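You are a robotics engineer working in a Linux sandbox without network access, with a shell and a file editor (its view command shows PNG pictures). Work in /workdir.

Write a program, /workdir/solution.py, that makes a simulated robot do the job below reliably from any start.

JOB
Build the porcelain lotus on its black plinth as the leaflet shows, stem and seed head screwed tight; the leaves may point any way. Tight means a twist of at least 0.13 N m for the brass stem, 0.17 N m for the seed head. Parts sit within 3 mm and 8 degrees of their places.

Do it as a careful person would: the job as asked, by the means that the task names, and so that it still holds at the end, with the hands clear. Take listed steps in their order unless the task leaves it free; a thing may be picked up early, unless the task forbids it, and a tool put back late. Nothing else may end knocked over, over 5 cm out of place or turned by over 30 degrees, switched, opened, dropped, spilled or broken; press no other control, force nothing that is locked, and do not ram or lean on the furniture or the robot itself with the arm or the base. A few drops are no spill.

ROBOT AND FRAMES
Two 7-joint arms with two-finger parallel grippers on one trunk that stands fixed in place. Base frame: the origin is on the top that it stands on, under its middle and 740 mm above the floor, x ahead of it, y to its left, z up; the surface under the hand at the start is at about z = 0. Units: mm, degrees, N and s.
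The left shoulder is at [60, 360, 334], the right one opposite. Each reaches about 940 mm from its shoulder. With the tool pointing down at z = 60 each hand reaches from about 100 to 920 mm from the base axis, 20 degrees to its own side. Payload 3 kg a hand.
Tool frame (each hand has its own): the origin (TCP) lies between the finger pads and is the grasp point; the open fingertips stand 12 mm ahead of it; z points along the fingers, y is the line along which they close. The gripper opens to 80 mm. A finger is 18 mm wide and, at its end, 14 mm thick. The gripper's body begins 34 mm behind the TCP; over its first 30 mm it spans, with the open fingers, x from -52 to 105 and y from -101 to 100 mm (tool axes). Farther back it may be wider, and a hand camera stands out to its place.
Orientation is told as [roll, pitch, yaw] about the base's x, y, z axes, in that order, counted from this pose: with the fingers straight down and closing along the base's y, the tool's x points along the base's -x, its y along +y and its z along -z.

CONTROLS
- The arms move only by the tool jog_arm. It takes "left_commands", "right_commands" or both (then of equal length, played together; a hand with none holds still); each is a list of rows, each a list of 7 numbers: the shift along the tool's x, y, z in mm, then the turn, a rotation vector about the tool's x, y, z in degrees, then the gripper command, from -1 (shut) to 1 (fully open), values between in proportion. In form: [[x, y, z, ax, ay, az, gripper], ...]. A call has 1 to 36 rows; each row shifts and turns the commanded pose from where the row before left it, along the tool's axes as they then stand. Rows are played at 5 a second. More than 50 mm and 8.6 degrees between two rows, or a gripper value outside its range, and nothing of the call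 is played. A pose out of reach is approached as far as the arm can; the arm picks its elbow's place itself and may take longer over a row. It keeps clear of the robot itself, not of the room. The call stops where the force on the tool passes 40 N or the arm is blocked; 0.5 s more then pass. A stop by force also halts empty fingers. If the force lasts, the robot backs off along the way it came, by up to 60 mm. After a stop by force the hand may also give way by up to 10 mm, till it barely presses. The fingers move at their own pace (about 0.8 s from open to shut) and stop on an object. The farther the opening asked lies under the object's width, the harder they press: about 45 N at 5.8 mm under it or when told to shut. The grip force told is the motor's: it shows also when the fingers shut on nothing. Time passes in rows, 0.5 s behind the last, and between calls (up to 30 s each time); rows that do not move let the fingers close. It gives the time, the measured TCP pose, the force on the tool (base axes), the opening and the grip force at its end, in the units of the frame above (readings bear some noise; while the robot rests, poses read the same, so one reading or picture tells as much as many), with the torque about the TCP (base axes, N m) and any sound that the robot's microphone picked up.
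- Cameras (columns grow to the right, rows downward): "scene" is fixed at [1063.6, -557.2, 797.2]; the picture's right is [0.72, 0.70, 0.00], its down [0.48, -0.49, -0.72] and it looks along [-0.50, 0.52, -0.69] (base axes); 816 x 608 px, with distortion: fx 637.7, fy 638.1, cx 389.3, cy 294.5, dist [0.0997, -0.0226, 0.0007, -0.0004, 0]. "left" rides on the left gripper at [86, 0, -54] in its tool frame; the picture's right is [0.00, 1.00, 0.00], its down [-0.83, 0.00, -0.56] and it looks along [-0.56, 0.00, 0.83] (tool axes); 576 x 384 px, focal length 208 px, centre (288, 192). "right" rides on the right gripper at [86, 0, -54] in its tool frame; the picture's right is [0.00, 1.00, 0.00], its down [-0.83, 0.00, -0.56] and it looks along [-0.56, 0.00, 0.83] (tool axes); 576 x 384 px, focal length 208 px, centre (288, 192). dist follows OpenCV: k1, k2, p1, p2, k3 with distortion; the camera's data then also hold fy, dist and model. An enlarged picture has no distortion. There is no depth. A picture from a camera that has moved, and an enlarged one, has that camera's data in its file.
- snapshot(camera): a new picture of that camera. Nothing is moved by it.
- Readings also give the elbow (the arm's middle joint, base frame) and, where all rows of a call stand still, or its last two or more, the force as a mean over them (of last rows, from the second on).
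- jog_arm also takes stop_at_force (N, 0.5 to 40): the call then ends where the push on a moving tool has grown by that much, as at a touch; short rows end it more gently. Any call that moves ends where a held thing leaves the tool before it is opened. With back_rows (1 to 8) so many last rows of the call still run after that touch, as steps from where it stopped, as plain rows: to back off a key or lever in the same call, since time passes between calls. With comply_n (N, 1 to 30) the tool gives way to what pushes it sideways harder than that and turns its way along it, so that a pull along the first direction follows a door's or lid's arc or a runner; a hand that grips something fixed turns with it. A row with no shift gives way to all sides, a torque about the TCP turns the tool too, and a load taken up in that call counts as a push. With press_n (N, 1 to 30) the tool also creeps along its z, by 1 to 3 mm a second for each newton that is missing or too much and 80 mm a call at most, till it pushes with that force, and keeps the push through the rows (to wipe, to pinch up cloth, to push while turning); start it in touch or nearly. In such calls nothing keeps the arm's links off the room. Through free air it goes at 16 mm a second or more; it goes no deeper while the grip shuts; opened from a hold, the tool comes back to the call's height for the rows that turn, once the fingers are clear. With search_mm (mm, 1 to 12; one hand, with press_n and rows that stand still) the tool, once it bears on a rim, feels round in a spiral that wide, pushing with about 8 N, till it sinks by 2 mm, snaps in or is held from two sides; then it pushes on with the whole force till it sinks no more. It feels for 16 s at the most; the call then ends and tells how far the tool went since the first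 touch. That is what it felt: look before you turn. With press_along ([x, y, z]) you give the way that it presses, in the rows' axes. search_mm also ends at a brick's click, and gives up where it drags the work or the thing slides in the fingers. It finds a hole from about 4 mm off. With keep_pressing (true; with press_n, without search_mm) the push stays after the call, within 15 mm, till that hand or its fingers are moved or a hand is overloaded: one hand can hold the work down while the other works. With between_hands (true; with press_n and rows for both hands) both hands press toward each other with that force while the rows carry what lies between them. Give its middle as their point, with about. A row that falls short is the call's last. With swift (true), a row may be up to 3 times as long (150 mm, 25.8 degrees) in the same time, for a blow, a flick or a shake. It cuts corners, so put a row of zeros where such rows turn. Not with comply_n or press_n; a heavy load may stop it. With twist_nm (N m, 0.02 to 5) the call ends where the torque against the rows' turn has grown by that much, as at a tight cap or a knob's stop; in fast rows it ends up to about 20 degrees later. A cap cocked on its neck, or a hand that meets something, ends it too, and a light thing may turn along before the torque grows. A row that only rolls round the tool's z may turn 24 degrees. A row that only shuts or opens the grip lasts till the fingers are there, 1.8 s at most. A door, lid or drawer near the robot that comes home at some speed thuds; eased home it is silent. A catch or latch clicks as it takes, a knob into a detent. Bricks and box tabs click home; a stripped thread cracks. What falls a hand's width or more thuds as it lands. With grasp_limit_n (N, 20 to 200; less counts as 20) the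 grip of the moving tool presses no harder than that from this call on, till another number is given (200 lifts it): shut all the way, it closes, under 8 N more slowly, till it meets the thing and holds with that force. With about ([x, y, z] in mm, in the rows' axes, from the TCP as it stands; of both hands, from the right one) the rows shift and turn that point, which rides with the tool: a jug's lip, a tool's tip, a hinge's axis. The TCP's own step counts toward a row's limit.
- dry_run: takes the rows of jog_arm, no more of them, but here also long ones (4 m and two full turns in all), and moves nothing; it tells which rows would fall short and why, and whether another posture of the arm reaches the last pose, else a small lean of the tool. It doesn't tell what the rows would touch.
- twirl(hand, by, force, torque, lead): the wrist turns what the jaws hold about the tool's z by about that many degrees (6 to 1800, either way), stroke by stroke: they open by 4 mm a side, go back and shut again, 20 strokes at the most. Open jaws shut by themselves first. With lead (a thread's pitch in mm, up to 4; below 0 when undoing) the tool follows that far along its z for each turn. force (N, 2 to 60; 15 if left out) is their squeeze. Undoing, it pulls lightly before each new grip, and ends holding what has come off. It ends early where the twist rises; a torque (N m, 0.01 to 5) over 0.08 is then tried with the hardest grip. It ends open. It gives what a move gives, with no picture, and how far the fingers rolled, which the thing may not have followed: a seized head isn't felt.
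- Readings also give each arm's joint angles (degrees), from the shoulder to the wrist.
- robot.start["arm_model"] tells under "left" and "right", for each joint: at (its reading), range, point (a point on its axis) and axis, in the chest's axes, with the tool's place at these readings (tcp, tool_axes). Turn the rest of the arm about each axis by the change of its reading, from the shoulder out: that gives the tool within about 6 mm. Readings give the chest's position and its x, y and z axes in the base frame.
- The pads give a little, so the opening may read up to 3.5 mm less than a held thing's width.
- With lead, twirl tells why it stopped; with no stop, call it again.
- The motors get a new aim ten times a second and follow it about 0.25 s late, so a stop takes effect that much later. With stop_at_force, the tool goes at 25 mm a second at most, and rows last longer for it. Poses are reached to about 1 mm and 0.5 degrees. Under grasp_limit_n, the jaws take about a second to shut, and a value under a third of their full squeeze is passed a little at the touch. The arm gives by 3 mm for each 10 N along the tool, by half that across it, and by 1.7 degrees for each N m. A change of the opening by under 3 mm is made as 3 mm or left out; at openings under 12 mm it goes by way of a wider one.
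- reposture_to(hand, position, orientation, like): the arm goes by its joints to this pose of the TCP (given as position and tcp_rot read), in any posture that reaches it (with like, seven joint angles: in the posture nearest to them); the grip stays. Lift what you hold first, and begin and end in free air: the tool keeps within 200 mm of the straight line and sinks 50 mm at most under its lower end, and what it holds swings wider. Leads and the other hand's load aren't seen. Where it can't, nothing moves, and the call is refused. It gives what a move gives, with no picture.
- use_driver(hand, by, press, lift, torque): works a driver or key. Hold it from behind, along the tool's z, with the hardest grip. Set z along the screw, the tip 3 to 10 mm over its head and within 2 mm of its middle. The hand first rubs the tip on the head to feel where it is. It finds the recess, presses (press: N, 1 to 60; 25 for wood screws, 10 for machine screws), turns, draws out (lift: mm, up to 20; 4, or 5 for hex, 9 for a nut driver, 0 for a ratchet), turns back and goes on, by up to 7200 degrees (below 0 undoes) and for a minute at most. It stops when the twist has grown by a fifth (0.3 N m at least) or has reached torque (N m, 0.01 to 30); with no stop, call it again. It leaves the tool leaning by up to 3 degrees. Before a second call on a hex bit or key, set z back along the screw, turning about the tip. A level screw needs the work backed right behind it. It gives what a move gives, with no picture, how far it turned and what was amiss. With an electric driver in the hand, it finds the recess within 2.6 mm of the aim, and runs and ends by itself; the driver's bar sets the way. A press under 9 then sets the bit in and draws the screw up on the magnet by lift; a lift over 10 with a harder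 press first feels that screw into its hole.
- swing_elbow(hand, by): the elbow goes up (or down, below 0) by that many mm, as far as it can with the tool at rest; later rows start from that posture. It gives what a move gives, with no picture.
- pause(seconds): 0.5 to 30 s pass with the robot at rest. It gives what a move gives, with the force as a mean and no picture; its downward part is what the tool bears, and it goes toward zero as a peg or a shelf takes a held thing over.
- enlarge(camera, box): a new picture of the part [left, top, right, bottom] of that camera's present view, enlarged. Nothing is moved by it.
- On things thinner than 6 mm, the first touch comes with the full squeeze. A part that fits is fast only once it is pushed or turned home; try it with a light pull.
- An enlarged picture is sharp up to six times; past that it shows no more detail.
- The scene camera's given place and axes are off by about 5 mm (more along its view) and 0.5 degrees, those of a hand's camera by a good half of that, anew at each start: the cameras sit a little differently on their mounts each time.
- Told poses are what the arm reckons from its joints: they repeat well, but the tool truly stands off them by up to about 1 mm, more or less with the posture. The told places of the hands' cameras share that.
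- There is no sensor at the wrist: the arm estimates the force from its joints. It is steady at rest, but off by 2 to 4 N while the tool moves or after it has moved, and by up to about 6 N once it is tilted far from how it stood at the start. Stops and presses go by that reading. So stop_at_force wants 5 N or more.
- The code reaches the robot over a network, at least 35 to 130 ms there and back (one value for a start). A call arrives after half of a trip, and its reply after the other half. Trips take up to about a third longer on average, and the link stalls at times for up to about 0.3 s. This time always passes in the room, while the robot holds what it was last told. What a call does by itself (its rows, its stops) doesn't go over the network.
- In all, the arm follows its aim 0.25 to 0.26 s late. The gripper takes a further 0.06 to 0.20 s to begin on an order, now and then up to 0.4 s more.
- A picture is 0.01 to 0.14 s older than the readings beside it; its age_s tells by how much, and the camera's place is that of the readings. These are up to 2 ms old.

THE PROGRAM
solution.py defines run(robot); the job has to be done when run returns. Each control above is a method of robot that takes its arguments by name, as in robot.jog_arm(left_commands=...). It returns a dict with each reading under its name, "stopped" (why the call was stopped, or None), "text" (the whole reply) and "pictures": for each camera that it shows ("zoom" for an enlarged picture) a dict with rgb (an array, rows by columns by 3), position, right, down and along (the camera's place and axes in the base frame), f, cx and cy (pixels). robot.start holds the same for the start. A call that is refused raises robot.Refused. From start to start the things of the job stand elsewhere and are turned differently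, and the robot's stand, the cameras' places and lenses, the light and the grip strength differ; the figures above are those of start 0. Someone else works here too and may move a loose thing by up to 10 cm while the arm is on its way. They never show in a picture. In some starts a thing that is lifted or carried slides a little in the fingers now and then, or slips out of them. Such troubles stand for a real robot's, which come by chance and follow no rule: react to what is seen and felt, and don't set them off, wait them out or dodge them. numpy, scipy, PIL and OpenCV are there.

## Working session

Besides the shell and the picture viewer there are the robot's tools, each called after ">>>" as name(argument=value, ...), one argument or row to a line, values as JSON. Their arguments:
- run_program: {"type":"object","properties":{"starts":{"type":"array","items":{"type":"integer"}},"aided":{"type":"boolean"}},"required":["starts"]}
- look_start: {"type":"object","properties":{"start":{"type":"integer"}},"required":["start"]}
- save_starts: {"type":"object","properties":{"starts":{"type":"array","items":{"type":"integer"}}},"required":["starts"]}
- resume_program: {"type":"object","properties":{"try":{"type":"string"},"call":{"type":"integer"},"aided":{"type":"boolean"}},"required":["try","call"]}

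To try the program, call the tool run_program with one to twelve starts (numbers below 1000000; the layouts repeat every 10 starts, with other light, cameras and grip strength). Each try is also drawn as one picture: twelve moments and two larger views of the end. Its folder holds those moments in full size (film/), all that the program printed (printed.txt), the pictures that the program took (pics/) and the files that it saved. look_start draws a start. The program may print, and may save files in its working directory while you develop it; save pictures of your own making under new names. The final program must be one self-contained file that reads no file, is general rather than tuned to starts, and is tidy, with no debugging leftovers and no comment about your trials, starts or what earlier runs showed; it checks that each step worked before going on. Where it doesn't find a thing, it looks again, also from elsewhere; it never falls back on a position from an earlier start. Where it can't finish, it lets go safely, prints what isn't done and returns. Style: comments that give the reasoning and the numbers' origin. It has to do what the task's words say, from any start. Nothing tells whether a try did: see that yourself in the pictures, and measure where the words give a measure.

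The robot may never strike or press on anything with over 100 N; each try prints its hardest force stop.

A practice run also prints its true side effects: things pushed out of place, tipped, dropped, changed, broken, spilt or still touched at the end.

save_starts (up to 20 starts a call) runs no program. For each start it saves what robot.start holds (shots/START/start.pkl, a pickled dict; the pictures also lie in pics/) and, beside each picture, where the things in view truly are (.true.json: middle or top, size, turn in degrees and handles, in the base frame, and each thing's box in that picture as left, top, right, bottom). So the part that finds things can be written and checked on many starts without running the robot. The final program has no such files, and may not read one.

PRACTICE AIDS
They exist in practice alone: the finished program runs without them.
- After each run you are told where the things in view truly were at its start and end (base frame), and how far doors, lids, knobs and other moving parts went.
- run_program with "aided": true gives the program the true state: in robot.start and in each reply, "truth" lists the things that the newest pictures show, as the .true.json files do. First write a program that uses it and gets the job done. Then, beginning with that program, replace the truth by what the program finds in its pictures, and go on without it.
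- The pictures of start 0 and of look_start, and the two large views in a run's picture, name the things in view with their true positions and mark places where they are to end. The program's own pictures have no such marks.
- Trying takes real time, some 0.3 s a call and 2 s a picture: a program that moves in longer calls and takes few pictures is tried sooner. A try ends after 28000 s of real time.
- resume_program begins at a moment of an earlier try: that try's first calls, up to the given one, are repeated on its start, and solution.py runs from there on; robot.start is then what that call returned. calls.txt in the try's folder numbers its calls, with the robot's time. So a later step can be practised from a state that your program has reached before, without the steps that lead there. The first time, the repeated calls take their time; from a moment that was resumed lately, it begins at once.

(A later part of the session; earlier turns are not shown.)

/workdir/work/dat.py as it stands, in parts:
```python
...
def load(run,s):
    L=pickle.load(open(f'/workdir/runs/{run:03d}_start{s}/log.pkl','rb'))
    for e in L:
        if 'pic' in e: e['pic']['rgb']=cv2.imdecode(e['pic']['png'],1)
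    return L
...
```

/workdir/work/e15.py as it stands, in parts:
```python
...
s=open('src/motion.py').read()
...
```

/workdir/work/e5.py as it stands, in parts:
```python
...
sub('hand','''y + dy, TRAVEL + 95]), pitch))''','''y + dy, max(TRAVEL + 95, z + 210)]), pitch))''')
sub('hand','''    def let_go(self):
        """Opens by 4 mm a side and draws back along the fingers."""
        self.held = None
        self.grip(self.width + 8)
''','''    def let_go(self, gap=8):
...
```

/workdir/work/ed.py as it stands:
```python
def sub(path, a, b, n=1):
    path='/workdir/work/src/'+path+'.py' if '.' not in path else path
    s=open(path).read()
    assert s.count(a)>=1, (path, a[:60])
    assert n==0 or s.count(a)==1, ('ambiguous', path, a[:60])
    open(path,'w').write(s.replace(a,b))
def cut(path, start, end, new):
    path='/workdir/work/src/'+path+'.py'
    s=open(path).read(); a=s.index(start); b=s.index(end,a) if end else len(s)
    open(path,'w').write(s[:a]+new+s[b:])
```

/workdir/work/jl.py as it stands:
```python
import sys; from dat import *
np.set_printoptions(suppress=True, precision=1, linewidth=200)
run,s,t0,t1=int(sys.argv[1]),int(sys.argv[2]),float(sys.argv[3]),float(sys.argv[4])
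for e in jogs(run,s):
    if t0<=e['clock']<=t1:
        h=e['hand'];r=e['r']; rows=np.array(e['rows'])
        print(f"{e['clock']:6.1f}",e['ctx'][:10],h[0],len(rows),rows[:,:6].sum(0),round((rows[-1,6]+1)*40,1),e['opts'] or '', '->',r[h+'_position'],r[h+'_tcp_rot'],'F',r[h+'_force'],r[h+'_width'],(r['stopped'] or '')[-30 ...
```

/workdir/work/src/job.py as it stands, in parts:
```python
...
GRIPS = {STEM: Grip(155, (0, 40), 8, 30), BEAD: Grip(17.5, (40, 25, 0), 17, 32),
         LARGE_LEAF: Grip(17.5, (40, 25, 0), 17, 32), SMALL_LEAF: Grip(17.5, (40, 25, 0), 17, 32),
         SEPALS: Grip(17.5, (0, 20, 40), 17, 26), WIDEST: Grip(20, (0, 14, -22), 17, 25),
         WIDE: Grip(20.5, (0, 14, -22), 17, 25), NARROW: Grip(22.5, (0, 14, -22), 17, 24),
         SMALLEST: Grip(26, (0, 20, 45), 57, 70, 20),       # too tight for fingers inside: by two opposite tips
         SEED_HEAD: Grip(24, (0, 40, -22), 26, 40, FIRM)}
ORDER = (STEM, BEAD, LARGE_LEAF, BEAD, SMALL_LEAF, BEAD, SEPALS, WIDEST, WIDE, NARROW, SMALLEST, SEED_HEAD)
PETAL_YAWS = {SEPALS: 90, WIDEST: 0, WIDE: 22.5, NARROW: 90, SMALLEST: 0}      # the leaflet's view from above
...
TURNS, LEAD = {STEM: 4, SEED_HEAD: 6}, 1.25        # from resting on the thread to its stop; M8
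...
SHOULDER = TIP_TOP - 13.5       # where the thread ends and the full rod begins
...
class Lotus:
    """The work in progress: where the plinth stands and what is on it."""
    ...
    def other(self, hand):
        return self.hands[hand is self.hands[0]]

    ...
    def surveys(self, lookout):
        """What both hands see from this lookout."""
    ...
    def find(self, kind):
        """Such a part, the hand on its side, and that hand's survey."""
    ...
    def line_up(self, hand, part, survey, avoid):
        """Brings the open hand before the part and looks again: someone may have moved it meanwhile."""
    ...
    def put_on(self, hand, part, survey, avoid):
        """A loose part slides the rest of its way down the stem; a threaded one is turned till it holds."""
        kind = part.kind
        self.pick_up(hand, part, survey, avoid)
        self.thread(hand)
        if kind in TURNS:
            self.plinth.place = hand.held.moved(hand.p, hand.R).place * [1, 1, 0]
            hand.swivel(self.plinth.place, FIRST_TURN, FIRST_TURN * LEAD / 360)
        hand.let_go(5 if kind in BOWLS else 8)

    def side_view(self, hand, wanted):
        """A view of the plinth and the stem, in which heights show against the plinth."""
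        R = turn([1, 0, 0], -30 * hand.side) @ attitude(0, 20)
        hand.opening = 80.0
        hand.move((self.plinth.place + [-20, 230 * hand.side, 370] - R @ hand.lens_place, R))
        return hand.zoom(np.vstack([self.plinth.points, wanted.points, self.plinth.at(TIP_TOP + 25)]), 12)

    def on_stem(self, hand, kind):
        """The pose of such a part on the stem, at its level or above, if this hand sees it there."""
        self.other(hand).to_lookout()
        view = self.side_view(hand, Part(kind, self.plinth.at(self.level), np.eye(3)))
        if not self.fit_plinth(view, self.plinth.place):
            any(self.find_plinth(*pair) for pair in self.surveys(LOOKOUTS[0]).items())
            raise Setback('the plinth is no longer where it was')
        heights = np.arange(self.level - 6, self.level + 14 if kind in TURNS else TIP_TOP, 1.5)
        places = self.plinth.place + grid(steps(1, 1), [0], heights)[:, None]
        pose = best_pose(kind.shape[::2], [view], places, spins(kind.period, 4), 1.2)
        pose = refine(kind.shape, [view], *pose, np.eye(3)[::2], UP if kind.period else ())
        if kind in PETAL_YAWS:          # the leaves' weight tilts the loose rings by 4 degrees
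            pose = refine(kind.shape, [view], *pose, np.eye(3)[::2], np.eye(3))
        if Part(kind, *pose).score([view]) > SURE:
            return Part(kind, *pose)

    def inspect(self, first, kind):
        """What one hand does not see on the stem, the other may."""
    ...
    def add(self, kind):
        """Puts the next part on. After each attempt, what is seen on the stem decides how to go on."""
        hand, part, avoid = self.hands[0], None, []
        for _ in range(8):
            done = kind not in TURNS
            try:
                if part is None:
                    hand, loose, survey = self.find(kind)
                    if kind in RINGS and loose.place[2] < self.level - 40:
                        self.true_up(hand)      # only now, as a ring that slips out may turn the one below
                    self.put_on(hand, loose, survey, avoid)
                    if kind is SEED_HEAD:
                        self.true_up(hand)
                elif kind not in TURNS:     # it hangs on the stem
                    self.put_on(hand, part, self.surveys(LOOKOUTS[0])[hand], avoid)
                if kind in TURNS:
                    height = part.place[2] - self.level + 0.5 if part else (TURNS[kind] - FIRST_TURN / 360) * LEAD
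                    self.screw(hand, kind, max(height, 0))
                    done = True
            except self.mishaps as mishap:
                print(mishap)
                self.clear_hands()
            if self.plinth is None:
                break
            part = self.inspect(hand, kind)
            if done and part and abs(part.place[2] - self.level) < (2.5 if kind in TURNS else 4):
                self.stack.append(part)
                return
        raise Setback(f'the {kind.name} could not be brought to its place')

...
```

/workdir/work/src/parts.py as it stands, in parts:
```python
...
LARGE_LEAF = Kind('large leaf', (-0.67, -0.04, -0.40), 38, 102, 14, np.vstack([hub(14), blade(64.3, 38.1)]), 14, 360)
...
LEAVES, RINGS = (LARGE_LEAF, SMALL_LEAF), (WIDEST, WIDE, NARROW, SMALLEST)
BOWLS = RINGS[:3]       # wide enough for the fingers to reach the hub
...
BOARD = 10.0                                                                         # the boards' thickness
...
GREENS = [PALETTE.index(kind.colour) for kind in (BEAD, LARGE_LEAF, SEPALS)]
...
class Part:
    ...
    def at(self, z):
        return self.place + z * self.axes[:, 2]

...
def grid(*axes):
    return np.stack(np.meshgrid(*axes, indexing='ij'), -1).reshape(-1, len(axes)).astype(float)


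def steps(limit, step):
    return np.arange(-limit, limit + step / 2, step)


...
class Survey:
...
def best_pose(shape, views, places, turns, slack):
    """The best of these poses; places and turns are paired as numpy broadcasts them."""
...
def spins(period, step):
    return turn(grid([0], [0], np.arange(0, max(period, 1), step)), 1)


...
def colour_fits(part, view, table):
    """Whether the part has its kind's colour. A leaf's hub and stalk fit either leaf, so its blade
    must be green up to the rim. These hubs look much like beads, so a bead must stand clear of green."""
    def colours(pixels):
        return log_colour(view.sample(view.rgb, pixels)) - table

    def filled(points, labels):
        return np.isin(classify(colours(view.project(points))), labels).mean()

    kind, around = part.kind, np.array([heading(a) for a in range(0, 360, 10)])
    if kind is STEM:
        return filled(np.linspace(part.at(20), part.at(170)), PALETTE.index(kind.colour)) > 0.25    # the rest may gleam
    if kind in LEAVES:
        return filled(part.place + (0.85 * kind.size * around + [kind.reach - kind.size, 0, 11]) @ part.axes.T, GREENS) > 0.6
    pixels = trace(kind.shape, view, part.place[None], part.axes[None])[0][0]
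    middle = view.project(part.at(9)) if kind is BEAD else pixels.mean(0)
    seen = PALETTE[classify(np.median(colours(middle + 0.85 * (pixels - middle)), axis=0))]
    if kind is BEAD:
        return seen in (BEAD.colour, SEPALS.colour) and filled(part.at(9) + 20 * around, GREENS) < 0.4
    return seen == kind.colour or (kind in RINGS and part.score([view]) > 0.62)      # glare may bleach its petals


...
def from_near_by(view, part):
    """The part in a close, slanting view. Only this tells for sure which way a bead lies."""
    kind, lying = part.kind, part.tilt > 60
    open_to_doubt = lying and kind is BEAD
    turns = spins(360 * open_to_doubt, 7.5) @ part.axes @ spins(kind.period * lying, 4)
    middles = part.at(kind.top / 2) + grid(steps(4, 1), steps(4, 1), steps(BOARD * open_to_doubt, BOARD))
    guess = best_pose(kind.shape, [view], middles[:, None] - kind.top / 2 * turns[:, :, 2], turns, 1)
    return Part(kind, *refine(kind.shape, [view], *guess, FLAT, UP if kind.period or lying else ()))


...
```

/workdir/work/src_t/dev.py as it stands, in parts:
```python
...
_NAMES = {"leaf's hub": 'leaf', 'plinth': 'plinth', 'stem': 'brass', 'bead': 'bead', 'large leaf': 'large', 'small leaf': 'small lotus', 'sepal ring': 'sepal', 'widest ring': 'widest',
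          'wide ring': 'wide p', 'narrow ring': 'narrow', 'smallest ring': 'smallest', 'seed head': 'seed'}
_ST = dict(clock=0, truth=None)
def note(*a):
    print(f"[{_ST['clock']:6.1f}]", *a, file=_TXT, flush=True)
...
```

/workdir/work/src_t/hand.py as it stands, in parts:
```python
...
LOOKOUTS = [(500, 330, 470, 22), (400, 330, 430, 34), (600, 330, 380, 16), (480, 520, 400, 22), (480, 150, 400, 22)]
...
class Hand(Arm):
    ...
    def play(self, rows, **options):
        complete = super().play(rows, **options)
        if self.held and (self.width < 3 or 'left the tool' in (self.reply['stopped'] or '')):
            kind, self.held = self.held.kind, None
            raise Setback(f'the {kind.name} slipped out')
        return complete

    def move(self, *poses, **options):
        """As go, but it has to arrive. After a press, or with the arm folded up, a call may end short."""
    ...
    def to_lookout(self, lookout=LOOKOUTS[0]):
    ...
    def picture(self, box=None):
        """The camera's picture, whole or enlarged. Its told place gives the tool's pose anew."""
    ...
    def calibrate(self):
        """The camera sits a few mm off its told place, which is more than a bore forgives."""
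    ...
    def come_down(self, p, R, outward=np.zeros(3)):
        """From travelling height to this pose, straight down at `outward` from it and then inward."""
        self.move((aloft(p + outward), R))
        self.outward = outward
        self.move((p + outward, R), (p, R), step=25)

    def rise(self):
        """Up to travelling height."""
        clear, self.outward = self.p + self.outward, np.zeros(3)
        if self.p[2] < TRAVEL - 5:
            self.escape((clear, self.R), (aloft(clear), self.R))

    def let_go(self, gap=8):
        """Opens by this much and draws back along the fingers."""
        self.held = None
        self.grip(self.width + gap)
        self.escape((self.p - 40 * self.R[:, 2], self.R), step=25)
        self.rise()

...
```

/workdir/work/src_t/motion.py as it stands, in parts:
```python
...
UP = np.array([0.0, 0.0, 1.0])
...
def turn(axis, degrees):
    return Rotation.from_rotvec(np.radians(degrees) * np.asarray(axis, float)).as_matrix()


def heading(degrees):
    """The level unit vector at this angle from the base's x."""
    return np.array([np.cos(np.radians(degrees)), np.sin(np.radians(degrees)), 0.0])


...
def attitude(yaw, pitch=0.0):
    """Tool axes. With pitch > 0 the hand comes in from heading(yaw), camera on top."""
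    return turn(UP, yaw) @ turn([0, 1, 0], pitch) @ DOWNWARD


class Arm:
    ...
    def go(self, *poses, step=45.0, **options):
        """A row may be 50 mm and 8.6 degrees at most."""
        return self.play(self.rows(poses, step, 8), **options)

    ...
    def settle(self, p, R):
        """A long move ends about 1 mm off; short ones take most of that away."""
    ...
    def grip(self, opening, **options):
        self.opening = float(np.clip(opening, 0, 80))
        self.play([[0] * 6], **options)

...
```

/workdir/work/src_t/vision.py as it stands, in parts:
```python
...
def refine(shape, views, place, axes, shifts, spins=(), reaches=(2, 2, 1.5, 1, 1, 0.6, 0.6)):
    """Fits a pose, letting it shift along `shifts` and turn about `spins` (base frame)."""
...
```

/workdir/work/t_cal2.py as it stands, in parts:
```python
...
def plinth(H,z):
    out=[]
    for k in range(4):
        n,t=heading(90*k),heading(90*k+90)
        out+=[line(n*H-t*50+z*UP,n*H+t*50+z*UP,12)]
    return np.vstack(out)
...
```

```bash
cd /workdir/work && rm -rf src_v11 && cp -r src src_v11 && cat > e21.py <<'E'
from ed import *
# B: a lying bead rests on the table or on a board
sub('parts', """    middles = part.at(kind.top / 2) + grid(steps(4, 1), steps(4, 1), steps(BOARD * open_to_doubt, BOARD))
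""", """    middle = part.at(kind.top / 2)
    lifts = [0, 9 - middle[2], BOARD + 9 - middle[2]] if open_to_doubt else [0]        # on the table or on a board
    middles = middle + grid(steps(4, 1), steps(4, 1), np.unique(np.round(lifts, 1)))
""")
sub('parts', """        return filled(part.place + (0.85 * kind.size * around + [kind.reach - kind.size, 0, 11]) @ part.axes.T, GREENS) > 0.6
""", """        rim = 0.85 * kind.size * around + [kind.reach - kind.size, 0, 11]
        return filled(part.place + rim @ part.axes.T, GREENS) > 0.6
""")
# A: leaves sag
sub('job', """        pose = best_pose(kind.shape[::2], [view], places, spins(kind.period, 4), 1.2)
        pose = refine(kind.shape, [view], *pose, np.eye(3)[::2], UP if kind.period else ())
        if kind in PETAL_YAWS:          # the leaves' weight tilts the loose rings by 4 degrees
""", """        sag = turn([0, 1, 0], 4.5 * (kind in LEAVES))       # as far as the bore's play lets a blade droop
        pose = best_pose(kind.shape[::2], [view], places, spins(kind.period, 4) @ sag, 1.2)
        pose = refine(kind.shape, [view], *pose, np.eye(3)[::2], UP if kind.period else ())
        if kind in PETAL_YAWS:          # the rings above lean with the leaves
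""")
sub('job', """    def side_view(self, hand, wanted):
""", """    def push_down(self, hand, leaf):
        \"\"\"The blade's weight may wedge a leaf on the stem. The fingers straddle the stem and push on
        the hub, with the hand laid so flat that the camera stays beside the stem.\"\"\"
        R, out, hand.opening = attitude(90 * hand.side, 72), heading(90 * hand.side), 30.0
        hand.come_down(self.plinth.at(leaf.place[2] + leaf.kind.top + 22) + 5 * out, R, 70 * out)
        hand.grip(13)
        hand.go((self.plinth.at(self.level + leaf.kind.top + 14) + 5 * out, R), stop_at_force=7)
        hand.move((hand.p + 6 * UP, R))
        hand.rise()

    def side_view(self, hand, wanted):
""")
sub('job', """                elif kind not in TURNS:     # it hangs on the stem
                    self.put_on(hand, part, self.surveys(LOOKOUTS[0])[hand], avoid)
""", """                elif kind not in TURNS and part.place[2] > SHOULDER - 8:        # it has caught on the thread
                    self.put_on(hand, part, self.surveys(LOOKOUTS[0])[hand], avoid)
                elif kind in LEAVES:
                    self.push_down(hand, part)
                elif kind not in TURNS:     # nothing on the smooth rod can hold it up, so the other hand looks
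                    hand = self.other(hand)
""")
E
python e21.py && sed -n 1,60p src/x_sab.py && sed -n 1,40p src/x_lay.py && grep -n "^def \|^_\|^if\|start" src/x_shuf.py | head -40
```

```text
# ---- sabotage: lets each part fall once on its way, in starts whose number is in the range
import os as _os, random as _random
_START = int(_os.getcwd().rsplit('start', 1)[-1]) if 'start' in _os.getcwd() else -1
note('cwd', _os.getcwd())
if 1000 <= _START < 2000:
    _ST['cap'] = 2600
    _rng, _dropped, _approach = _random.Random(_START), set(), Lotus.approach
    def _ap2(s, hand, top):
        kind = hand.held.kind
        odds = {BEAD: 0.25, STEM: _START % 100 < 3, LARGE_LEAF: 0.5, SMALL_LEAF: 0.5}.get(kind, 1)
        first = len(s.stack) not in _dropped; _dropped.add(len(s.stack))
        if first and _rng.random() < odds:
            R = s.threading_axes(hand); yaw = hand.split(R)[0]
            rows = hand.rows([(aloft(s.plinth.place + 60 * heading(yaw)), attitude(yaw, min(hand.pitch_needed, 40)))], 35, 8)
            k = _rng.randrange(len(rows) + 1)
            if _rng.random() < 0.2 and kind in PETAL_YAWS:
                hand.move((aloft(s.plinth.place + 60 * heading(yaw)), attitude(yaw, min(hand.pitch_needed, 40))), step=35)
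                rows = hand.rows([(s.plinth.at(top + 12) - R @ hand.held.place, R)], 12, 8); k = _rng.randrange(1, len(rows) + 1)
            rows = [[*map(float, r), -1.0 if i < k else (hand.width + 6) / 40 - 1] for i, r in enumerate(rows + [[0] * 6] * 2)][:k + 3]
            hand.read(hand.robot.jog_arm(**{hand.name + '_commands': rows}))
            note('SAB', kind.name, k, 'at', hand.p, 'from stem', np.hypot(*(hand.p - s.plinth.place)[:2]).round())
            hand.grip(0)
        return _approach(s, hand, top)
    Lotus.approach = _ap2
    _add3 = Lotus.add
    def _add4(s, kind):
        try:
            return _add3(s, kind)
        except Setback as e:
            note('SKIPPED', kind.name, e); s.clear_hands()
            if kind is STEM: raise
            _dropped.discard(len(s.stack))
    Lotus.add = _add4
    _find = Lotus.find
    def _find2(s, kind):
        try:
            return _find(s, kind)
        except Setback:
            note('LOST', [(t['centre'], t['tilt']) for t in _ST['truth'] if _NAMES[kind.name] in t['name']])
            raise RuntimeError('lost')
    Lotus.find = _find2
    def _add5(s, kind):
        try:
            return _add4(s, kind)
        except RuntimeError as e:
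            if str(e) != 'lost' or kind is STEM: raise
            note('SKIPPED', kind.name); _dropped.discard(len(s.stack))
    Lotus.add = _add5
    _screw = Lotus.screw
    def _screw2(s, hand, kind, height):
        if kind is SEED_HEAD and len(s.stack) < 11: raise RuntimeError('short stack')
        return _screw(s, hand, kind, height)
    Lotus.screw = _screw2

# ---- the stem is let fall over and has to be picked up lying
if 3000 <= _START < 4000:
    _ST['cap'] = 900
    _rng = _random.Random(_START)
    def _build3(s):
        for hand in s.hands: hand.calibrate()
        _ST['step'] = (0, 'stem')
        for n in range(4):
            avoid, log = [], []
            for attempt in range(5):
                try:
                    hand, part, survey = s.find(STEM)
                    if not log: log.append(_tr(STEM, part.place) + f' est tilt {part.tilt:.0f}')
                    s.pick_up(hand, part, survey, avoid)
                    if n: s.thread(hand); log.append('threaded')
                    break
                except Setback as e:
                    log.append(str(e)[:40]); s.clear_hands()
                    if 'to be seen' in str(e): note('CYCLE stem FAILED', ' | '.join(log)); return
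            else:
                note('CYCLE stem FAILED', ' | '.join(log)); return
            note('CYCLE stem', attempt, ' | '.join(log))
            try:
                hand.move((hand.p + 25 * UP, hand.R)); hand.rise()
                foot = np.array([_rng.uniform(380, 470), s.plinth.place[1] + hand.side * _rng.uniform(110, 230), 14 + _rng.uniform(0, 25)])
                way = _rng.choice([_rng.uniform(-60, 100), _rng.uniform(60, 130)]) * hand.side
                R = turn(heading(way + 90), 22) @ hand.upright(0.8 * hand.pitch_needed * hand.side)
                p = foot - R @ hand.held.place
                hand.move((aloft(p), R), (p, R), step=30)
                hand.held = None; hand.grip(80); hand.let_go(); s.clear_hands()
            except Setback as e:
                note('  placing:', e); s.clear_hands()
        s.add(STEM)
    Lotus.build = _build3
4:_START = int(_os.getcwd().rsplit('start', 1)[-1]) if 'start' in _os.getcwd() else -1
5:if 2000 <= _START < 3000 or 4000 <= _START < 5000:
```

```bash
cd /workdir/work && cat > src/x_deep.py <<'E'

# ---- how deep the fingers get into a bowl; push_down drill
if 6000 <= _START < 7000:
    _ST['cap'] = 1500
    def _build6(s):
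        for hand in s.hands: hand.calibrate()
        for kind in BOWLS:
            _ST['step'] = (0, kind.name)
            hand, part, survey = s.find(kind)
            grip = GRIPS[kind]
            seen, p, R = s.line_up(hand, part, survey, [])
            hand.move((p - 35 * R[:, 2], R)); hand.go((p - 3 * R[:, 2], R), stop_at_force=10); hand.settle(p, R)
            hand.grip(0, grasp_limit_n=200); p0 = hand.p.copy()
            for v in range(6):
                hand.grip(hand.width + 3.5)
                hand.go((p0, R))
                hand.go((hand.p + (grip.height - 17) * R[:, 2], R), stop_at_force=6)
                z1 = hand.p[2]
                if v == 1: hand.play([[0, 0, 3, 0, 0, 0]])
                if v == 2: hand.play([[0] * 6] * 5, press_n=10)
                if v == 3:
                    hand.play([[0, 0, 2, 0, 0, 0]]); hand.play([[0, 0, 0, 0, 0, a] for a in (6, -6, -6, 6)])
                if v == 4: hand.play([[0, 0, 5, 0, 0, 0]])
                z2, f2 = hand.p[2], hand.reply[hand.name + '_force'][2]
                if v == 5:
                    hand.opening = 0; hand.play([[0, 0, 1, 0, 0, 0]] * 3 + [[0] * 6] * 2)
                hand.grip(0)
                z3, f3 = hand.p[2], hand.reply[hand.name + '_force'][2]
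                hand.go((hand.p + 14 * UP, hand.R), step=10)
                hand.picture([200, 100, 296, 164])
                T = [t for t in _ST['truth'] if _NAMES[kind.name] in t['name']]
                note('DEEP', kind.name, v, f'z {z1:.1f} {z2:.1f} F {f2} {z3:.1f} F {f3} w {hand.width} h', T and round(hand.p[2] - T[0]['centre'][2] + kind.top / 2, 1), 'base', round(seen.place[2]), 'tilt', round(seen.tilt))
                hand.go((np.r_[p0[:2], z3], R), step=5, stop_at_force=6)
            hand.let_go()
    Lotus.build = _build6
if 5000 <= _START < 6000:
    def _build5(s):
        for hand in s.hands: hand.calibrate()
        for kind in ORDER[:5]:
            if kind in LEAVES:
                for hand, up in zip(s.hands, (20, 85) if kind is LARGE_LEAF else (88, 10)):
                    s.add(kind) if hand is s.hands[0] else None
                    leaf = s.stack.pop(); s.other(hand).to_lookout()
                    s.push_down(hand, Part(kind, leaf.place + up * UP, leaf.axes)); note('PUSHED', hand.name, hand.p)
                    s.inspect(hand, kind); s.stack.append(leaf)
            else:
                s.add(kind)
    Lotus.build = _build5
E
cat src/x_shuf.py src/x_lay.py src/x_deep.py > src/x_both.py && ./build.sh x_both.py
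```

```text
1830 ../../solution.py
```

>>> run_program(
  starts=[6000,6001,5002,5005],
  aided=true,
)

```text
start 6000: the program ran to its end; ended at 206 s after 207 calls; force stops 0; side effects: lo ring2 is still touched; picture: runs/032_start6000/film.png
truly, at the start (base frame, mm): lotus plinth middle [470.0, -10.0, 21.0], turned 90.0 degrees; stem bead middle [699.0, -288.0, 9.0], turned -77.0 degrees; large lotus leaf middle [611.0, -338.0, 17.0], turned -93.0 degrees; stem bead middle [488.0, -414.0, 19.0], turned -119.0 degrees; small lotus leaf middle [515.0, -329.0, 17.0], turned -87.0 degrees; stem bead middle [495.0, -228.0, 19.0], turned 89.0 degrees; sepal ring middle [395.0, -416.0, 16.0], turned -170.0 degrees; widest petal ring middle [371.0, 353.0, 32.0], turned -42.0 degrees; wide petal ring middle [620.0, 231.0, 30.0], turned 99.0 degrees; narrow petal ring middle [590.0, 387.0, 26.0], turned 85.0 degrees; smallest petal ring middle [500.0, 213.0, 22.0], turned 89.0 degrees; brass stem middle [400.0, -236.0, 101.0], turned 179.0 degrees; seed head middle [405.0, 214.0, 23.0], turned 179.0 degrees; petal board middle [521.0, 287.0, 5.0], turned 89.0 degrees; stem board middle [498.0, -308.0, 10.0], turned 89.0 degrees
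truly, at the end (base frame, mm): lotus plinth middle [470.0, -10.0, 21.0], turned 90.0 degrees; stem bead middle [699.0, -288.0, 9.0], turned -77.0 degrees; large lotus leaf middle [611.0, -338.0, 17.0], turned -93.0 degrees; stem bead middle [488.0, -414.0, 19.0], turned -119.0 degrees; small lotus leaf middle [515.0, -329.0, 17.0], turned -87.0 degrees; stem bead middle [495.0, -228.0, 19.0], turned 89.0 degrees; sepal ring middle [395.0, -416.0, 16.0], turned -170.0 degrees; widest petal ring middle [372.0, 352.0, 32.0], turned -45.0 degrees; wide petal ring middle [621.0, 231.0, 30.0], turned 102.0 degrees; narrow petal ring middle [556.0, 331.0, 384.0], turned 86.0 degrees; smallest petal ring middle [501.0, 213.0, 22.0], turned 89.0 degrees; brass stem middle [400.0, -236.0, 101.0], turned 179.0 degrees; seed head middle [406.0, 214.0, 23.0], turned 179.0 degrees; petal board middle [521.0, 287.0, 5.0], turned 89.0 degrees; stem board middle [498.0, -308.0, 10.0], turned 89.0 degrees

start 6001: the program ran to its end; ended at 216 s after 207 calls; force stops 0; side effects: lo ring2 is still touched; picture: runs/032_start6001/film.png
truly, at the start (base frame, mm): lotus plinth middle [470.0, -10.0, 21.0], turned 90.0 degrees; stem bead middle [620.0, -220.0, 19.0], turned 90.0 degrees; large lotus leaf middle [609.0, -326.0, 17.0], turned -92.0 degrees; stem bead middle [432.0, -355.0, 19.0], turned 125.0 degrees; small lotus leaf middle [513.0, -320.0, 17.0], turned -86.0 degrees; stem bead middle [490.0, -220.0, 19.0], turned 90.0 degrees; sepal ring middle [382.0, -416.0, 16.0], turned 93.0 degrees; widest petal ring middle [397.0, 389.0, 32.0], turned 162.0 degrees; wide petal ring middle [611.0, 232.0, 30.0], turned 96.0 degrees; narrow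 petal ring middle [593.0, 393.0, 26.0], turned -163.0 degrees; smallest petal ring middle [490.0, 220.0, 22.0], turned 86.0 degrees; brass stem middle [395.0, -230.0, 101.0], turned 180.0 degrees; seed head middle [395.0, 226.0, 23.0], turned 176.0 degrees; petal board middle [515.0, 293.0, 5.0], turned 86.0 degrees; stem board middle [495.0, -300.0, 10.0], turned 90.0 degrees; lotus leaflet middle [169.0, 2.0, 133.0], turned 93.0 degrees
truly, at the end (base frame, mm): lotus plinth middle [470.0, -10.0, 21.0], turned 90.0 degrees; stem bead middle [620.0, -220.0, 19.0], turned 90.0 degrees; large lotus leaf middle [609.0, -326.0, 17.0], turned -92.0 degrees; stem bead middle [432.0, -355.0, 19.0], turned 125.0 degrees; small lotus leaf middle [513.0, -320.0, 17.0], turned -86.0 degrees; stem bead middle [490.0, -220.0, 19.0], turned 90.0 degrees; sepal ring middle [382.0, -416.0, 16.0], turned 93.0 degrees; widest petal ring middle [396.0, 390.0, 32.0], turned 160.0 degrees; wide petal ring middle [613.0, 232.0, 30.0], turned 96.0 degrees; narrow petal ring middle [553.0, 328.0, 382.0], turned -167.0 degrees; smallest petal ring middle [490.0, 220.0, 22.0], turned 86.0 degrees; brass stem middle [395.0, -230.0, 101.0], turned 180.0 degrees; seed head middle [396.0, 226.0, 23.0], turned 176.0 degrees; petal board middle [515.0, 293.0, 5.0], turned 86.0 degrees; stem board middle [495.0, -300.0, 10.0], turned 90.0 degrees

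start 5002: the program ran to its end; ended at 414 s after 289 calls; force stops 0; side effects: none; picture: runs/032_start5002/film.png
truly, at the start (base frame, mm): lotus plinth middle [470.0, 40.0, 21.0], turned 90.0 degrees; stem bead middle [620.0, -170.0, 19.0], turned 90.0 degrees; large lotus leaf middle [609.0, -276.0, 17.0], turned -92.0 degrees; stem bead middle [555.0, -170.0, 19.0], turned 90.0 degrees; small lotus leaf middle [513.0, -270.0, 17.0], turned -86.0 degrees; stem bead middle [490.0, -170.0, 19.0], turned 90.0 degrees; sepal ring middle [413.0, -347.0, 16.0], turned -122.0 degrees; widest petal ring middle [400.0, 386.0, 32.0], turned 79.0 degrees; wide petal ring middle [601.0, 289.0, 30.0], turned 99.0 degrees; narrow petal ring middle [631.0, 412.0, 26.0], turned -168.0 degrees; smallest petal ring middle [481.0, 271.0, 22.0], turned 89.0 degrees; brass stem middle [395.0, -180.0, 101.0], turned 180.0 degrees; seed head middle [386.0, 273.0, 23.0], turned 179.0 degrees; petal board middle [502.0, 346.0, 5.0], turned 89.0 degrees; stem board middle [495.0, -250.0, 10.0], turned 90.0 degrees; lotus leaflet middle [190.0, 40.0, 133.0], turned 90.0 degrees
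truly, at the end (base frame, mm): lotus plinth middle [470.0, 40.0, 21.0], turned 90.0 degrees; stem bead middle [470.0, 40.0, 88.0], turned 85.0 degrees; large lotus leaf middle [517.0, 39.0, 68.0], turned -2.0 degrees; stem bead middle [555.0, -170.0, 19.0], turned 90.0 degrees; small lotus leaf middle [506.0, 40.0, 101.0], turned 0.0 degrees; stem bead middle [470.0, 40.0, 55.0], turned 88.0 degrees; sepal ring middle [413.0, -347.0, 16.0], turned -122.0 degrees; widest petal ring middle [400.0, 386.0, 32.0], turned 79.0 degrees; wide petal ring middle [601.0, 289.0, 30.0], turned 99.0 degrees; narrow petal ring middle [631.0, 412.0, 26.0], turned -168.0 degrees; smallest petal ring middle [481.0, 271.0, 22.0], turned 89.0 degrees; brass stem middle [470.0, 40.0, 121.0], turned -158.0 degrees; seed head middle [386.0, 273.0, 23.0], turned 179.0 degrees; petal board middle [502.0, 346.0, 5.0], turned 89.0 degrees; stem board middle [495.0, -250.0, 10.0], turned 90.0 degrees

start 5005: the program ran to its end; ended at 436 s after 292 calls; force stops 0; side effects: none; picture: runs/032_start5005/film.png
truly, at the start (base frame, mm): lotus plinth middle [470.0, -10.0, 21.0], turned 90.0 degrees; stem bead middle [620.0, -411.0, 19.0], turned -144.0 degrees; large lotus leaf middle [608.0, -327.0, 17.0], turned -92.0 degrees; stem bead middle [555.0, -220.0, 19.0], turned 90.0 degrees; small lotus leaf middle [512.0, -321.0, 17.0], turned -86.0 degrees; stem bead middle [490.0, -220.0, 19.0], turned 90.0 degrees; sepal ring middle [422.0, -416.0, 16.0], turned -57.0 degrees; widest petal ring middle [393.0, 345.0, 32.0], turned -157.0 degrees; wide petal ring middle [615.0, 238.0, 30.0], turned 101.0 degrees; narrow petal ring middle [598.0, 389.0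, 26.0], turned 158.0 degrees; smallest petal ring middle [495.0, 216.0, 22.0], turned 91.0 degrees; brass stem middle [395.0, -230.0, 101.0], turned 180.0 degrees; seed head middle [400.0, 215.0, 23.0], turned -179.0 degrees; stem board middle [495.0, -300.0, 10.0], turned 90.0 degrees; petal board middle [514.0, 292.0, 5.0], turned 91.0 degrees
truly, at the end (base frame, mm): lotus plinth middle [469.0, -10.0, 21.0], turned 90.0 degrees; stem bead middle [620.0, -411.0, 19.0], turned -144.0 degrees; large lotus leaf middle [515.0, -12.0, 68.0], turned -2.0 degrees; stem bead middle [469.0, -11.0, 88.0], turned 94.0 degrees; small lotus leaf middle [505.0, -10.0, 101.0], turned 1.0 degrees; stem bead middle [469.0, -11.0, 55.0], turned 90.0 degrees; sepal ring middle [422.0, -416.0, 16.0], turned -57.0 degrees; widest petal ring middle [393.0, 345.0, 32.0], turned -157.0 degrees; wide petal ring middle [615.0, 238.0, 30.0], turned 101.0 degrees; narrow petal ring middle [598.0, 389.0, 26.0], turned 158.0 degrees; smallest petal ring middle [495.0, 216.0, 22.0], turned 91.0 degrees; brass stem middle [469.0, -11.0, 121.0], turned -158.0 degrees; seed head middle [400.0, 215.0, 23.0], turned -179.0 degrees; petal board middle [514.0, 292.0, 5.0], turned 91.0 degrees; stem board middle [495.0, -300.0, 10.0], turned 90.0 degrees
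```

```bash
cd /workdir/work; grep -h DEEP ../runs/032_start600*/log.txt | cut -c10-; python jl.py 32 6000 196 210 | cut -c1-200; grep -h "push_down\|PUSHED\|inspect .* leaf\|jog  " ../runs/032_start500*/log.txt | cut -c1-200
```

```text
DEEP widest ring 0 z 29.2 29.2 F 0.5 29.2 F 0.3 w 17.1 h 18.5 base 10 tilt 0
DEEP widest ring 1 z 29.3 29.2 F 10.1 29.0 F 10.3 w 17.1 h 18.3 base 10 tilt 0
DEEP widest ring 2 z 29.1 29.0 F 10.7 28.7 F 7.6 w 17.1 h 18.6 base 10 tilt 0
DEEP widest ring 3 z 29.3 29.2 F 3.6 29.1 F 4.4 w 17.1 h 18.4 base 10 tilt 0
DEEP widest ring 4 z 29.4 29.1 F 15.2 28.7 F 14.4 w 17.1 h 18.9 base 10 tilt 0
DEEP widest ring 5 z 29.2 29.2 F 0.6 29.1 F 9.6 w 17.1 h 19.3 base 10 tilt 0
DEEP wide ring 0 z 29.5 29.5 F -0.5 29.6 F -1.1 w 17.1 h 19.9 base 10 tilt 0
DEEP wide ring 1 z 29.7 29.6 F 7.3 29.3 F 6.5 w 17.1 h 19.5 base 10 tilt 0
DEEP wide ring 2 z 29.9 29.7 F 9.9 29.6 F 9.5 w 17.1 h 19.1 base 10 tilt 0
DEEP wide ring 3 z 29.7 29.6 F 2.8 29.6 F 3.4 w 17.1 h 19.9 base 10 tilt 0
DEEP wide ring 4 z 29.8 29.7 F 11.2 29.2 F 10.5 w 17.1 h 18.5 base 10 tilt 0
DEEP wide ring 5 z 29.8 29.8 F 0.0 29.8 F 6.9 w 17.1 h 19.9 base 10 tilt 0
DEEP narrow ring 0 z 29.8 29.8 F 1.8 30.1 F 0.7 w 16.7 h 19.6 base 10 tilt 0
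DEEP narrow ring 1 z 29.7 29.6 F 6.8 29.6 F 6.8 w 16.7 h 18.9 base 10 tilt 0
DEEP narrow ring 2 z 29.3 29.2 F 8.9 29.1 F 8.2 w 16.7 h 19.4 base 10 tilt 0
DEEP narrow ring 3 z 29.8 29.7 F 5.9 29.7 F 4.9 w 16.7 h 19.1 base 10 tilt 0
DEEP narrow ring 4 z 29.8 29.7 F 12.7 29.6 F 11.4 w 16.7 h 19.4 base 10 tilt 0
DEEP narrow ring 5 z 29.5 29.5 F 1.0 29.5 F 7.5 w 16.7 h 20.0 base 10 tilt 0
DEEP widest ring 0 z 29.9 29.9 F -0.1 29.9 F -0.9 w 17.2 h 20.0 base 10 tilt 0
DEEP widest ring 1 z 29.9 29.8 F 10.0 29.7 F 10.0 w 17.2 h 19.0 base 10 tilt 0
DEEP widest ring 2 z 29.7 29.6 F 10.3 29.7 F 10.6 w 17.2 h 20.1 base 10 tilt 0
DEEP widest ring 3 z 29.9 30.1 F 6.0 30.1 F 6.2 w 17.2 h 19.3 base 10 tilt 0
DEEP widest ring 4 z 29.8 29.7 F 16.0 29.3 F 17.7 w 17.2 h 18.8 base 10 tilt 0
DEEP widest ring 5 z 29.9 29.9 F 1.8 29.9 F 10.7 w 17.2 h 19.8 base 10 tilt 0
DEEP wide ring 0 z 30.0 30.0 F 1.7 29.9 F 1.2 w 16.9 h 19.3 base 10 tilt 0
DEEP wide ring 1 z 30.2 30.1 F 6.5 30.1 F 6.2 w 16.6 h 19.3 base 10 tilt 0
DEEP wide ring 2 z 30.0 29.9 F 10.0 29.7 F 9.8 w 16.6 h 19.2 base 10 tilt 0
DEEP wide ring 3 z 30.2 30.0 F 4.9 30.1 F 5.1 w 16.9 h 19.2 base 10 tilt 0
DEEP wide ring 4 z 30.3 30.2 F 10.8 29.8 F 11.5 w 16.9 h 19.6 base 10 tilt 0
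DEEP wide ring 5 z 30.3 30.3 F 0.4 30.1 F 7.2 w 16.6 h 20.2 base 10 tilt 0
DEEP narrow ring 0 z 31.2 31.2 F 0.0 31.5 F 0.2 w 16.7 h 21.8 base 10 tilt 0
DEEP narrow ring 1 z 31.0 30.7 F 6.6 31.0 F 7.4 w 16.9 h 21.0 base 10 tilt 0
DEEP narrow ring 2 z 31.0 30.1 F 9.6 30.7 F 11.7 w 17.0 h 20.4 base 10 tilt 0
DEEP narrow ring 3 z 31.0 30.6 F 4.7 30.9 F 5.8 w 17.0 h 20.3 base 10 tilt 0
DEEP narrow ring 4 z 30.5 29.8 F 11.4 30.4 F 11.5 w 17.0 h 20.2 base 10 tilt 0
DEEP narrow ring 5 z 30.9 30.9 F -0.3 30.8 F 6.5 w 16.9 h 20.7 base 10 tilt 0
 196.4  l 1 [-0.  -0.   5.5  0.  -0.   0.4] 20.2 {'stop_at_force': 6} -> [590.4, 383.7, 29.5] [-0.1, 0.0, 0.5] F [-0.5, -0.8, 1.0] 20.8 , as far along as the tool got
 198.0  l 5 [0. 0. 3. 0. 0. 0.] 0.0  -> [590.5, 383.7, 29.5] [0.0, 0.0, 0.0] F [-3.5, -1.5, 7.6] 16.7 
 198.7  l 1 [0. 0. 0. 0. 0. 0.] 0.0  -> [590.6, 383.7, 29.5] [0.0, 0.0, 0.0] F [-3.4, -1.5, 7.5] 16.7 
 199.6  l 2 [  0.   0. -14.   0.   0.   0.] 0.0  -> [590.2, 383.6, 40.2] [-0.1, 0.0, 0.0] F [0.4, -1.7, -0.5] 16.7 
 201.2  l 3 [-0.1  0.2 10.5 -0.1 -0.  -0. ] 0.0 {'stop_at_force': 6} -> [590.0, 384.8, 29.8] [-0.1, 0.0, 0.0] F [0.7, -1.0, 1.3] 16.7 
 202.2 let_go l 1 [0. 0. 0. 0. 0. 0.] 24.7  -> [590.3, 384.4, 30.0] [0.2, 0.1, 0.1] F [1.1, -1.6, 1.3] 22.3 
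 203.2 let_go l 2 [  0.   0. -40.  -0.   0.   0.] 24.7  -> [589.9, 384.3, 69.2] [0.2, 0.1, 0.1] F [-0.1, -0.5, -1.0] 22.3 
 204.9 let_go l 6 [   0.3    0.6 -185.8   -0.     0.     0. ] 24.7  -> [589.0, 384.2, 256.7] [0.2, 0.1, 0.1] F [1.5, -1.1, -1.1] 22.3 
 206.2 clear_hand l 4 [  48.   -53.7 -123.5    0.2   21.9    0.1] 80.0  -> [559.4, 329.2, 386.3] [0.3, 21.5, 0.2] F [0.2, -2.4, -0.2] 22.9 
[ 253.2]   #39 inspect 0.64 large leaf [470.6   41.2   61.99] ax [ 4.49 -0.18 57.12] yaw -2.3 TRUE [517.0, 39.0, 68.0] yaw -1.0 tilt 5
[ 265.8] PUSHED right [470.6 -34.1 255.7]
[ 269.7]   #40 inspect 0.59 large leaf [470.37  38.24  65.57] ax [ 4.49 -0.08 57.12] yaw -1.1 TRUE [517.0, 39.0, 68.0] yaw -1.0 tilt 5
[ 285.2] PUSHED left [471.1 112.5 256.2]
[ 289.2]   #41 inspect 0.57 large leaf [469.5   38.72  64.21] ax [ 4.5  -0.03 57.12] yaw -0.4 TRUE [517.0, 39.0, 68.0] yaw -1.0 tilt 5
[ 375.0]   #61 inspect 0.60 small leaf [470.88  41.24  94.82] ax [ 4.5  -0.04 57.12] yaw -0.5 TRUE [506.0, 40.0, 101.0] yaw 0.0 tilt 4
[ 389.9] PUSHED right [470.6 -34.7 255.3]
[ 393.8]   #62 inspect 0.59 small leaf [470.99  41.22  94.66] ax [ 4.5  -0.03 57.12] yaw -0.4 TRUE [506.0, 40.0, 101.0] yaw 0.0 tilt 4
[ 407.2] PUSHED left [471.5 116.5 255.5]
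[ 411.1]   #63 inspect 0.55 small leaf [469.68  39.7   97.08] ax [ 4.5  -0.   57.12] yaw -0.1 TRUE [506.0, 40.0, 101.0] yaw 0.0 tilt 4
[ 269.7]   #39 inspect 0.60 large leaf [470.17 -10.05  64.74] ax [ 4.5   0.   57.12] yaw 0.0 TRUE [516.0, -10.0, 68.0] yaw 1.0 tilt 5
[ 283.5] PUSHED right [469.1 -85.2 255. ]
[ 287.7]   #40 inspect 0.60 large leaf [470.32 -10.14  64.73] ax [ 4.5  -0.   57.12] yaw -0.0 TRUE [516.0, -10.0, 68.0] yaw 1.0 tilt 5
[ 303.8] PUSHED left [470.9  64.8 255.3]
[ 307.9]   #41 inspect 0.57 large leaf [469.19 -10.22  63.58] ax [ 4.5  -0.01 57.12] yaw -0.2 TRUE [516.0, -10.0, 68.0] yaw 0.0 tilt 5
[ 397.2]   #61 inspect 0.59 small leaf [469.65  -9.72  96.36] ax [ 4.5   0.02 57.12] yaw 0.2 TRUE [505.0, -10.0, 101.0] yaw 1.0 tilt 4
[ 411.9] PUSHED right [469.9 -85.8 255.3]
[ 416.0]   #62 inspect 0.58 small leaf [469.79  -8.97  95.78] ax [ 4.49  0.08 57.12] yaw 1.0 TRUE [505.0, -10.0, 101.0] yaw 1.0 tilt 4
[ 429.1] PUSHED left [470.2  67.2 254.3]
[ 433.2]   #63 inspect 0.57 small leaf [468.45 -10.    96.9 ] ax [ 4.49  0.12 57.12] yaw 1.6 TRUE [505.0, -10.0, 101.0] yaw 1.0 tilt 4
```

View /workdir/runs/032_start6000/film.png

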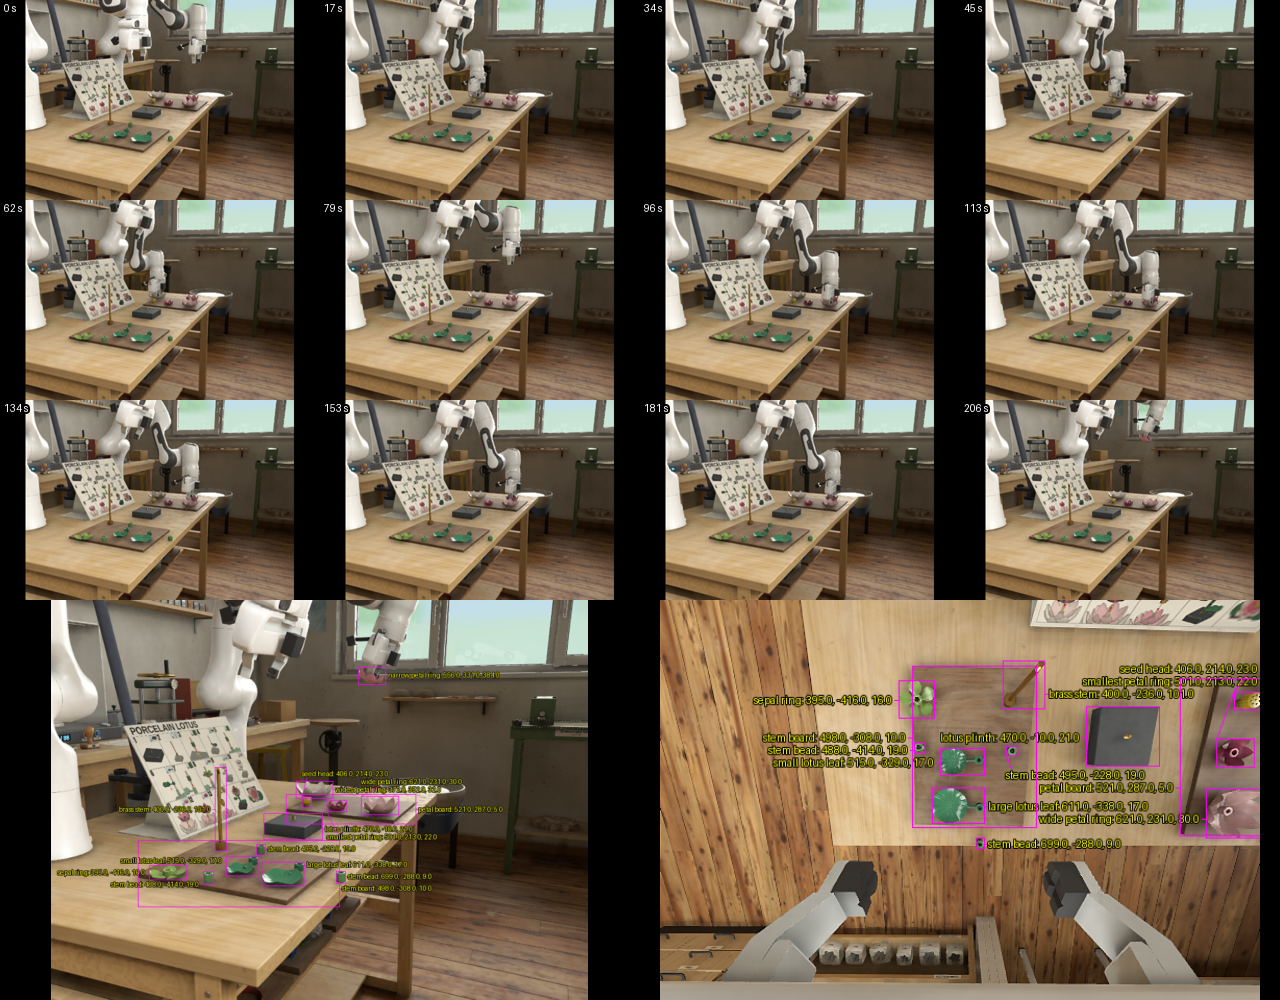

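```bash
cd /workdir/work && cat > e22.py <<'E'
from ed import *
sub('hand', '''    def let_go(self, gap=8):
        """Opens by this much and draws back along the fingers."""
        self.held = None
''', '''    def let_go(self):
        """Opens a little and draws back along the fingers. Opened by 6 mm, they would wedge in a bowl."""
        gap, self.held = 4 if self.held and self.held.kind in BOWLS else 8, None
''')
sub('job', "hand.let_go(5 if kind in BOWLS else 8)", "hand.let_go()")
E
python e22.py; grep -n "let_go(" src/*.py | grep -v "let_go()" ; python - <<'E'
import glob,re,pickle,numpy as np
W={}
for d in sorted(glob.glob('/workdir/runs/0[23][0-9]_start*/log.pkl')):
    run,s=map(int,re.search(r'(\d+)_start(\d+)',d).groups())
    if not 29<=run<=31: continue
    step=None
    for e in pickle.load(open(d,'rb')):
        if e['tag']=='pic': step=e['step']
        elif e['ctx']=='let_go' and len(e['rows'])==1 and step and 'ring' in step[1] and (e['rows'][0][6]+1)*40<24:
            W.setdefault(step[1],[]).append(round(e['r'][e['hand']+'_width']-(e['rows'][0][6]+1)*40,1))
for k,v in W.items(): print(k,sorted(v))
E
```

```text
src/hand.py:150:    def let_go(self):
src/x_both.py:76:                    hand.come_down(p + 25 * UP, R); hand.go((p, R), stop_at_force=7); hand.let_go(6)
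src/x_shuf.py:76:                    hand.come_down(p + 25 * UP, R); hand.go((p, R), stop_at_force=7); hand.let_go(6)
widest ring [-0.2, -0.2, -0.2, -0.2, -0.1, -0.1, -0.1, -0.1, -0.1, -0.1, -0.1, -0.1, -0.1, -0.1, -0.1, 0.0, 0.0, 0.0, 0.0, 0.0, 0.0, 0.0, 0.0, 0.0, 0.0, 0.0, 0.1, 0.1, 0.1, 0.1, 0.1, 0.2]
wide ring [-0.2, -0.2, -0.2, -0.1, -0.1, -0.1, -0.1, -0.1, -0.1, -0.1, -0.1, -0.1, 0.0, 0.0, 0.0, 0.0, 0.0, 0.0, 0.0, 0.0, 0.0, 0.0, 0.0, 0.0, 0.0, 0.1, 0.1, 0.1, 0.1, 0.2]
narrow ring [-1.8, -0.8, -0.7, -0.7, -0.5, -0.4, -0.4, -0.4, -0.4, -0.3, -0.2, -0.1, -0.1, -0.1, -0.1, 0.0, 0.0, 0.0, 0.0, 0.0, 0.0, 0.0, 0.1, 0.1, 0.1, 0.1, 0.2, 0.2, 0.2, 0.3, 0.3]
sepal ring [-0.2]
```

```bash
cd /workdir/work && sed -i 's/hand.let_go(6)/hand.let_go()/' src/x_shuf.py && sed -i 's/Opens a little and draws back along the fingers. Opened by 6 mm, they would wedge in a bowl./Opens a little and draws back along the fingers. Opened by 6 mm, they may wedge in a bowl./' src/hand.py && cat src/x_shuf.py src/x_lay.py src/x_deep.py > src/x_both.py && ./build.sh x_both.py
```

```text
1830 ../../solution.py
```

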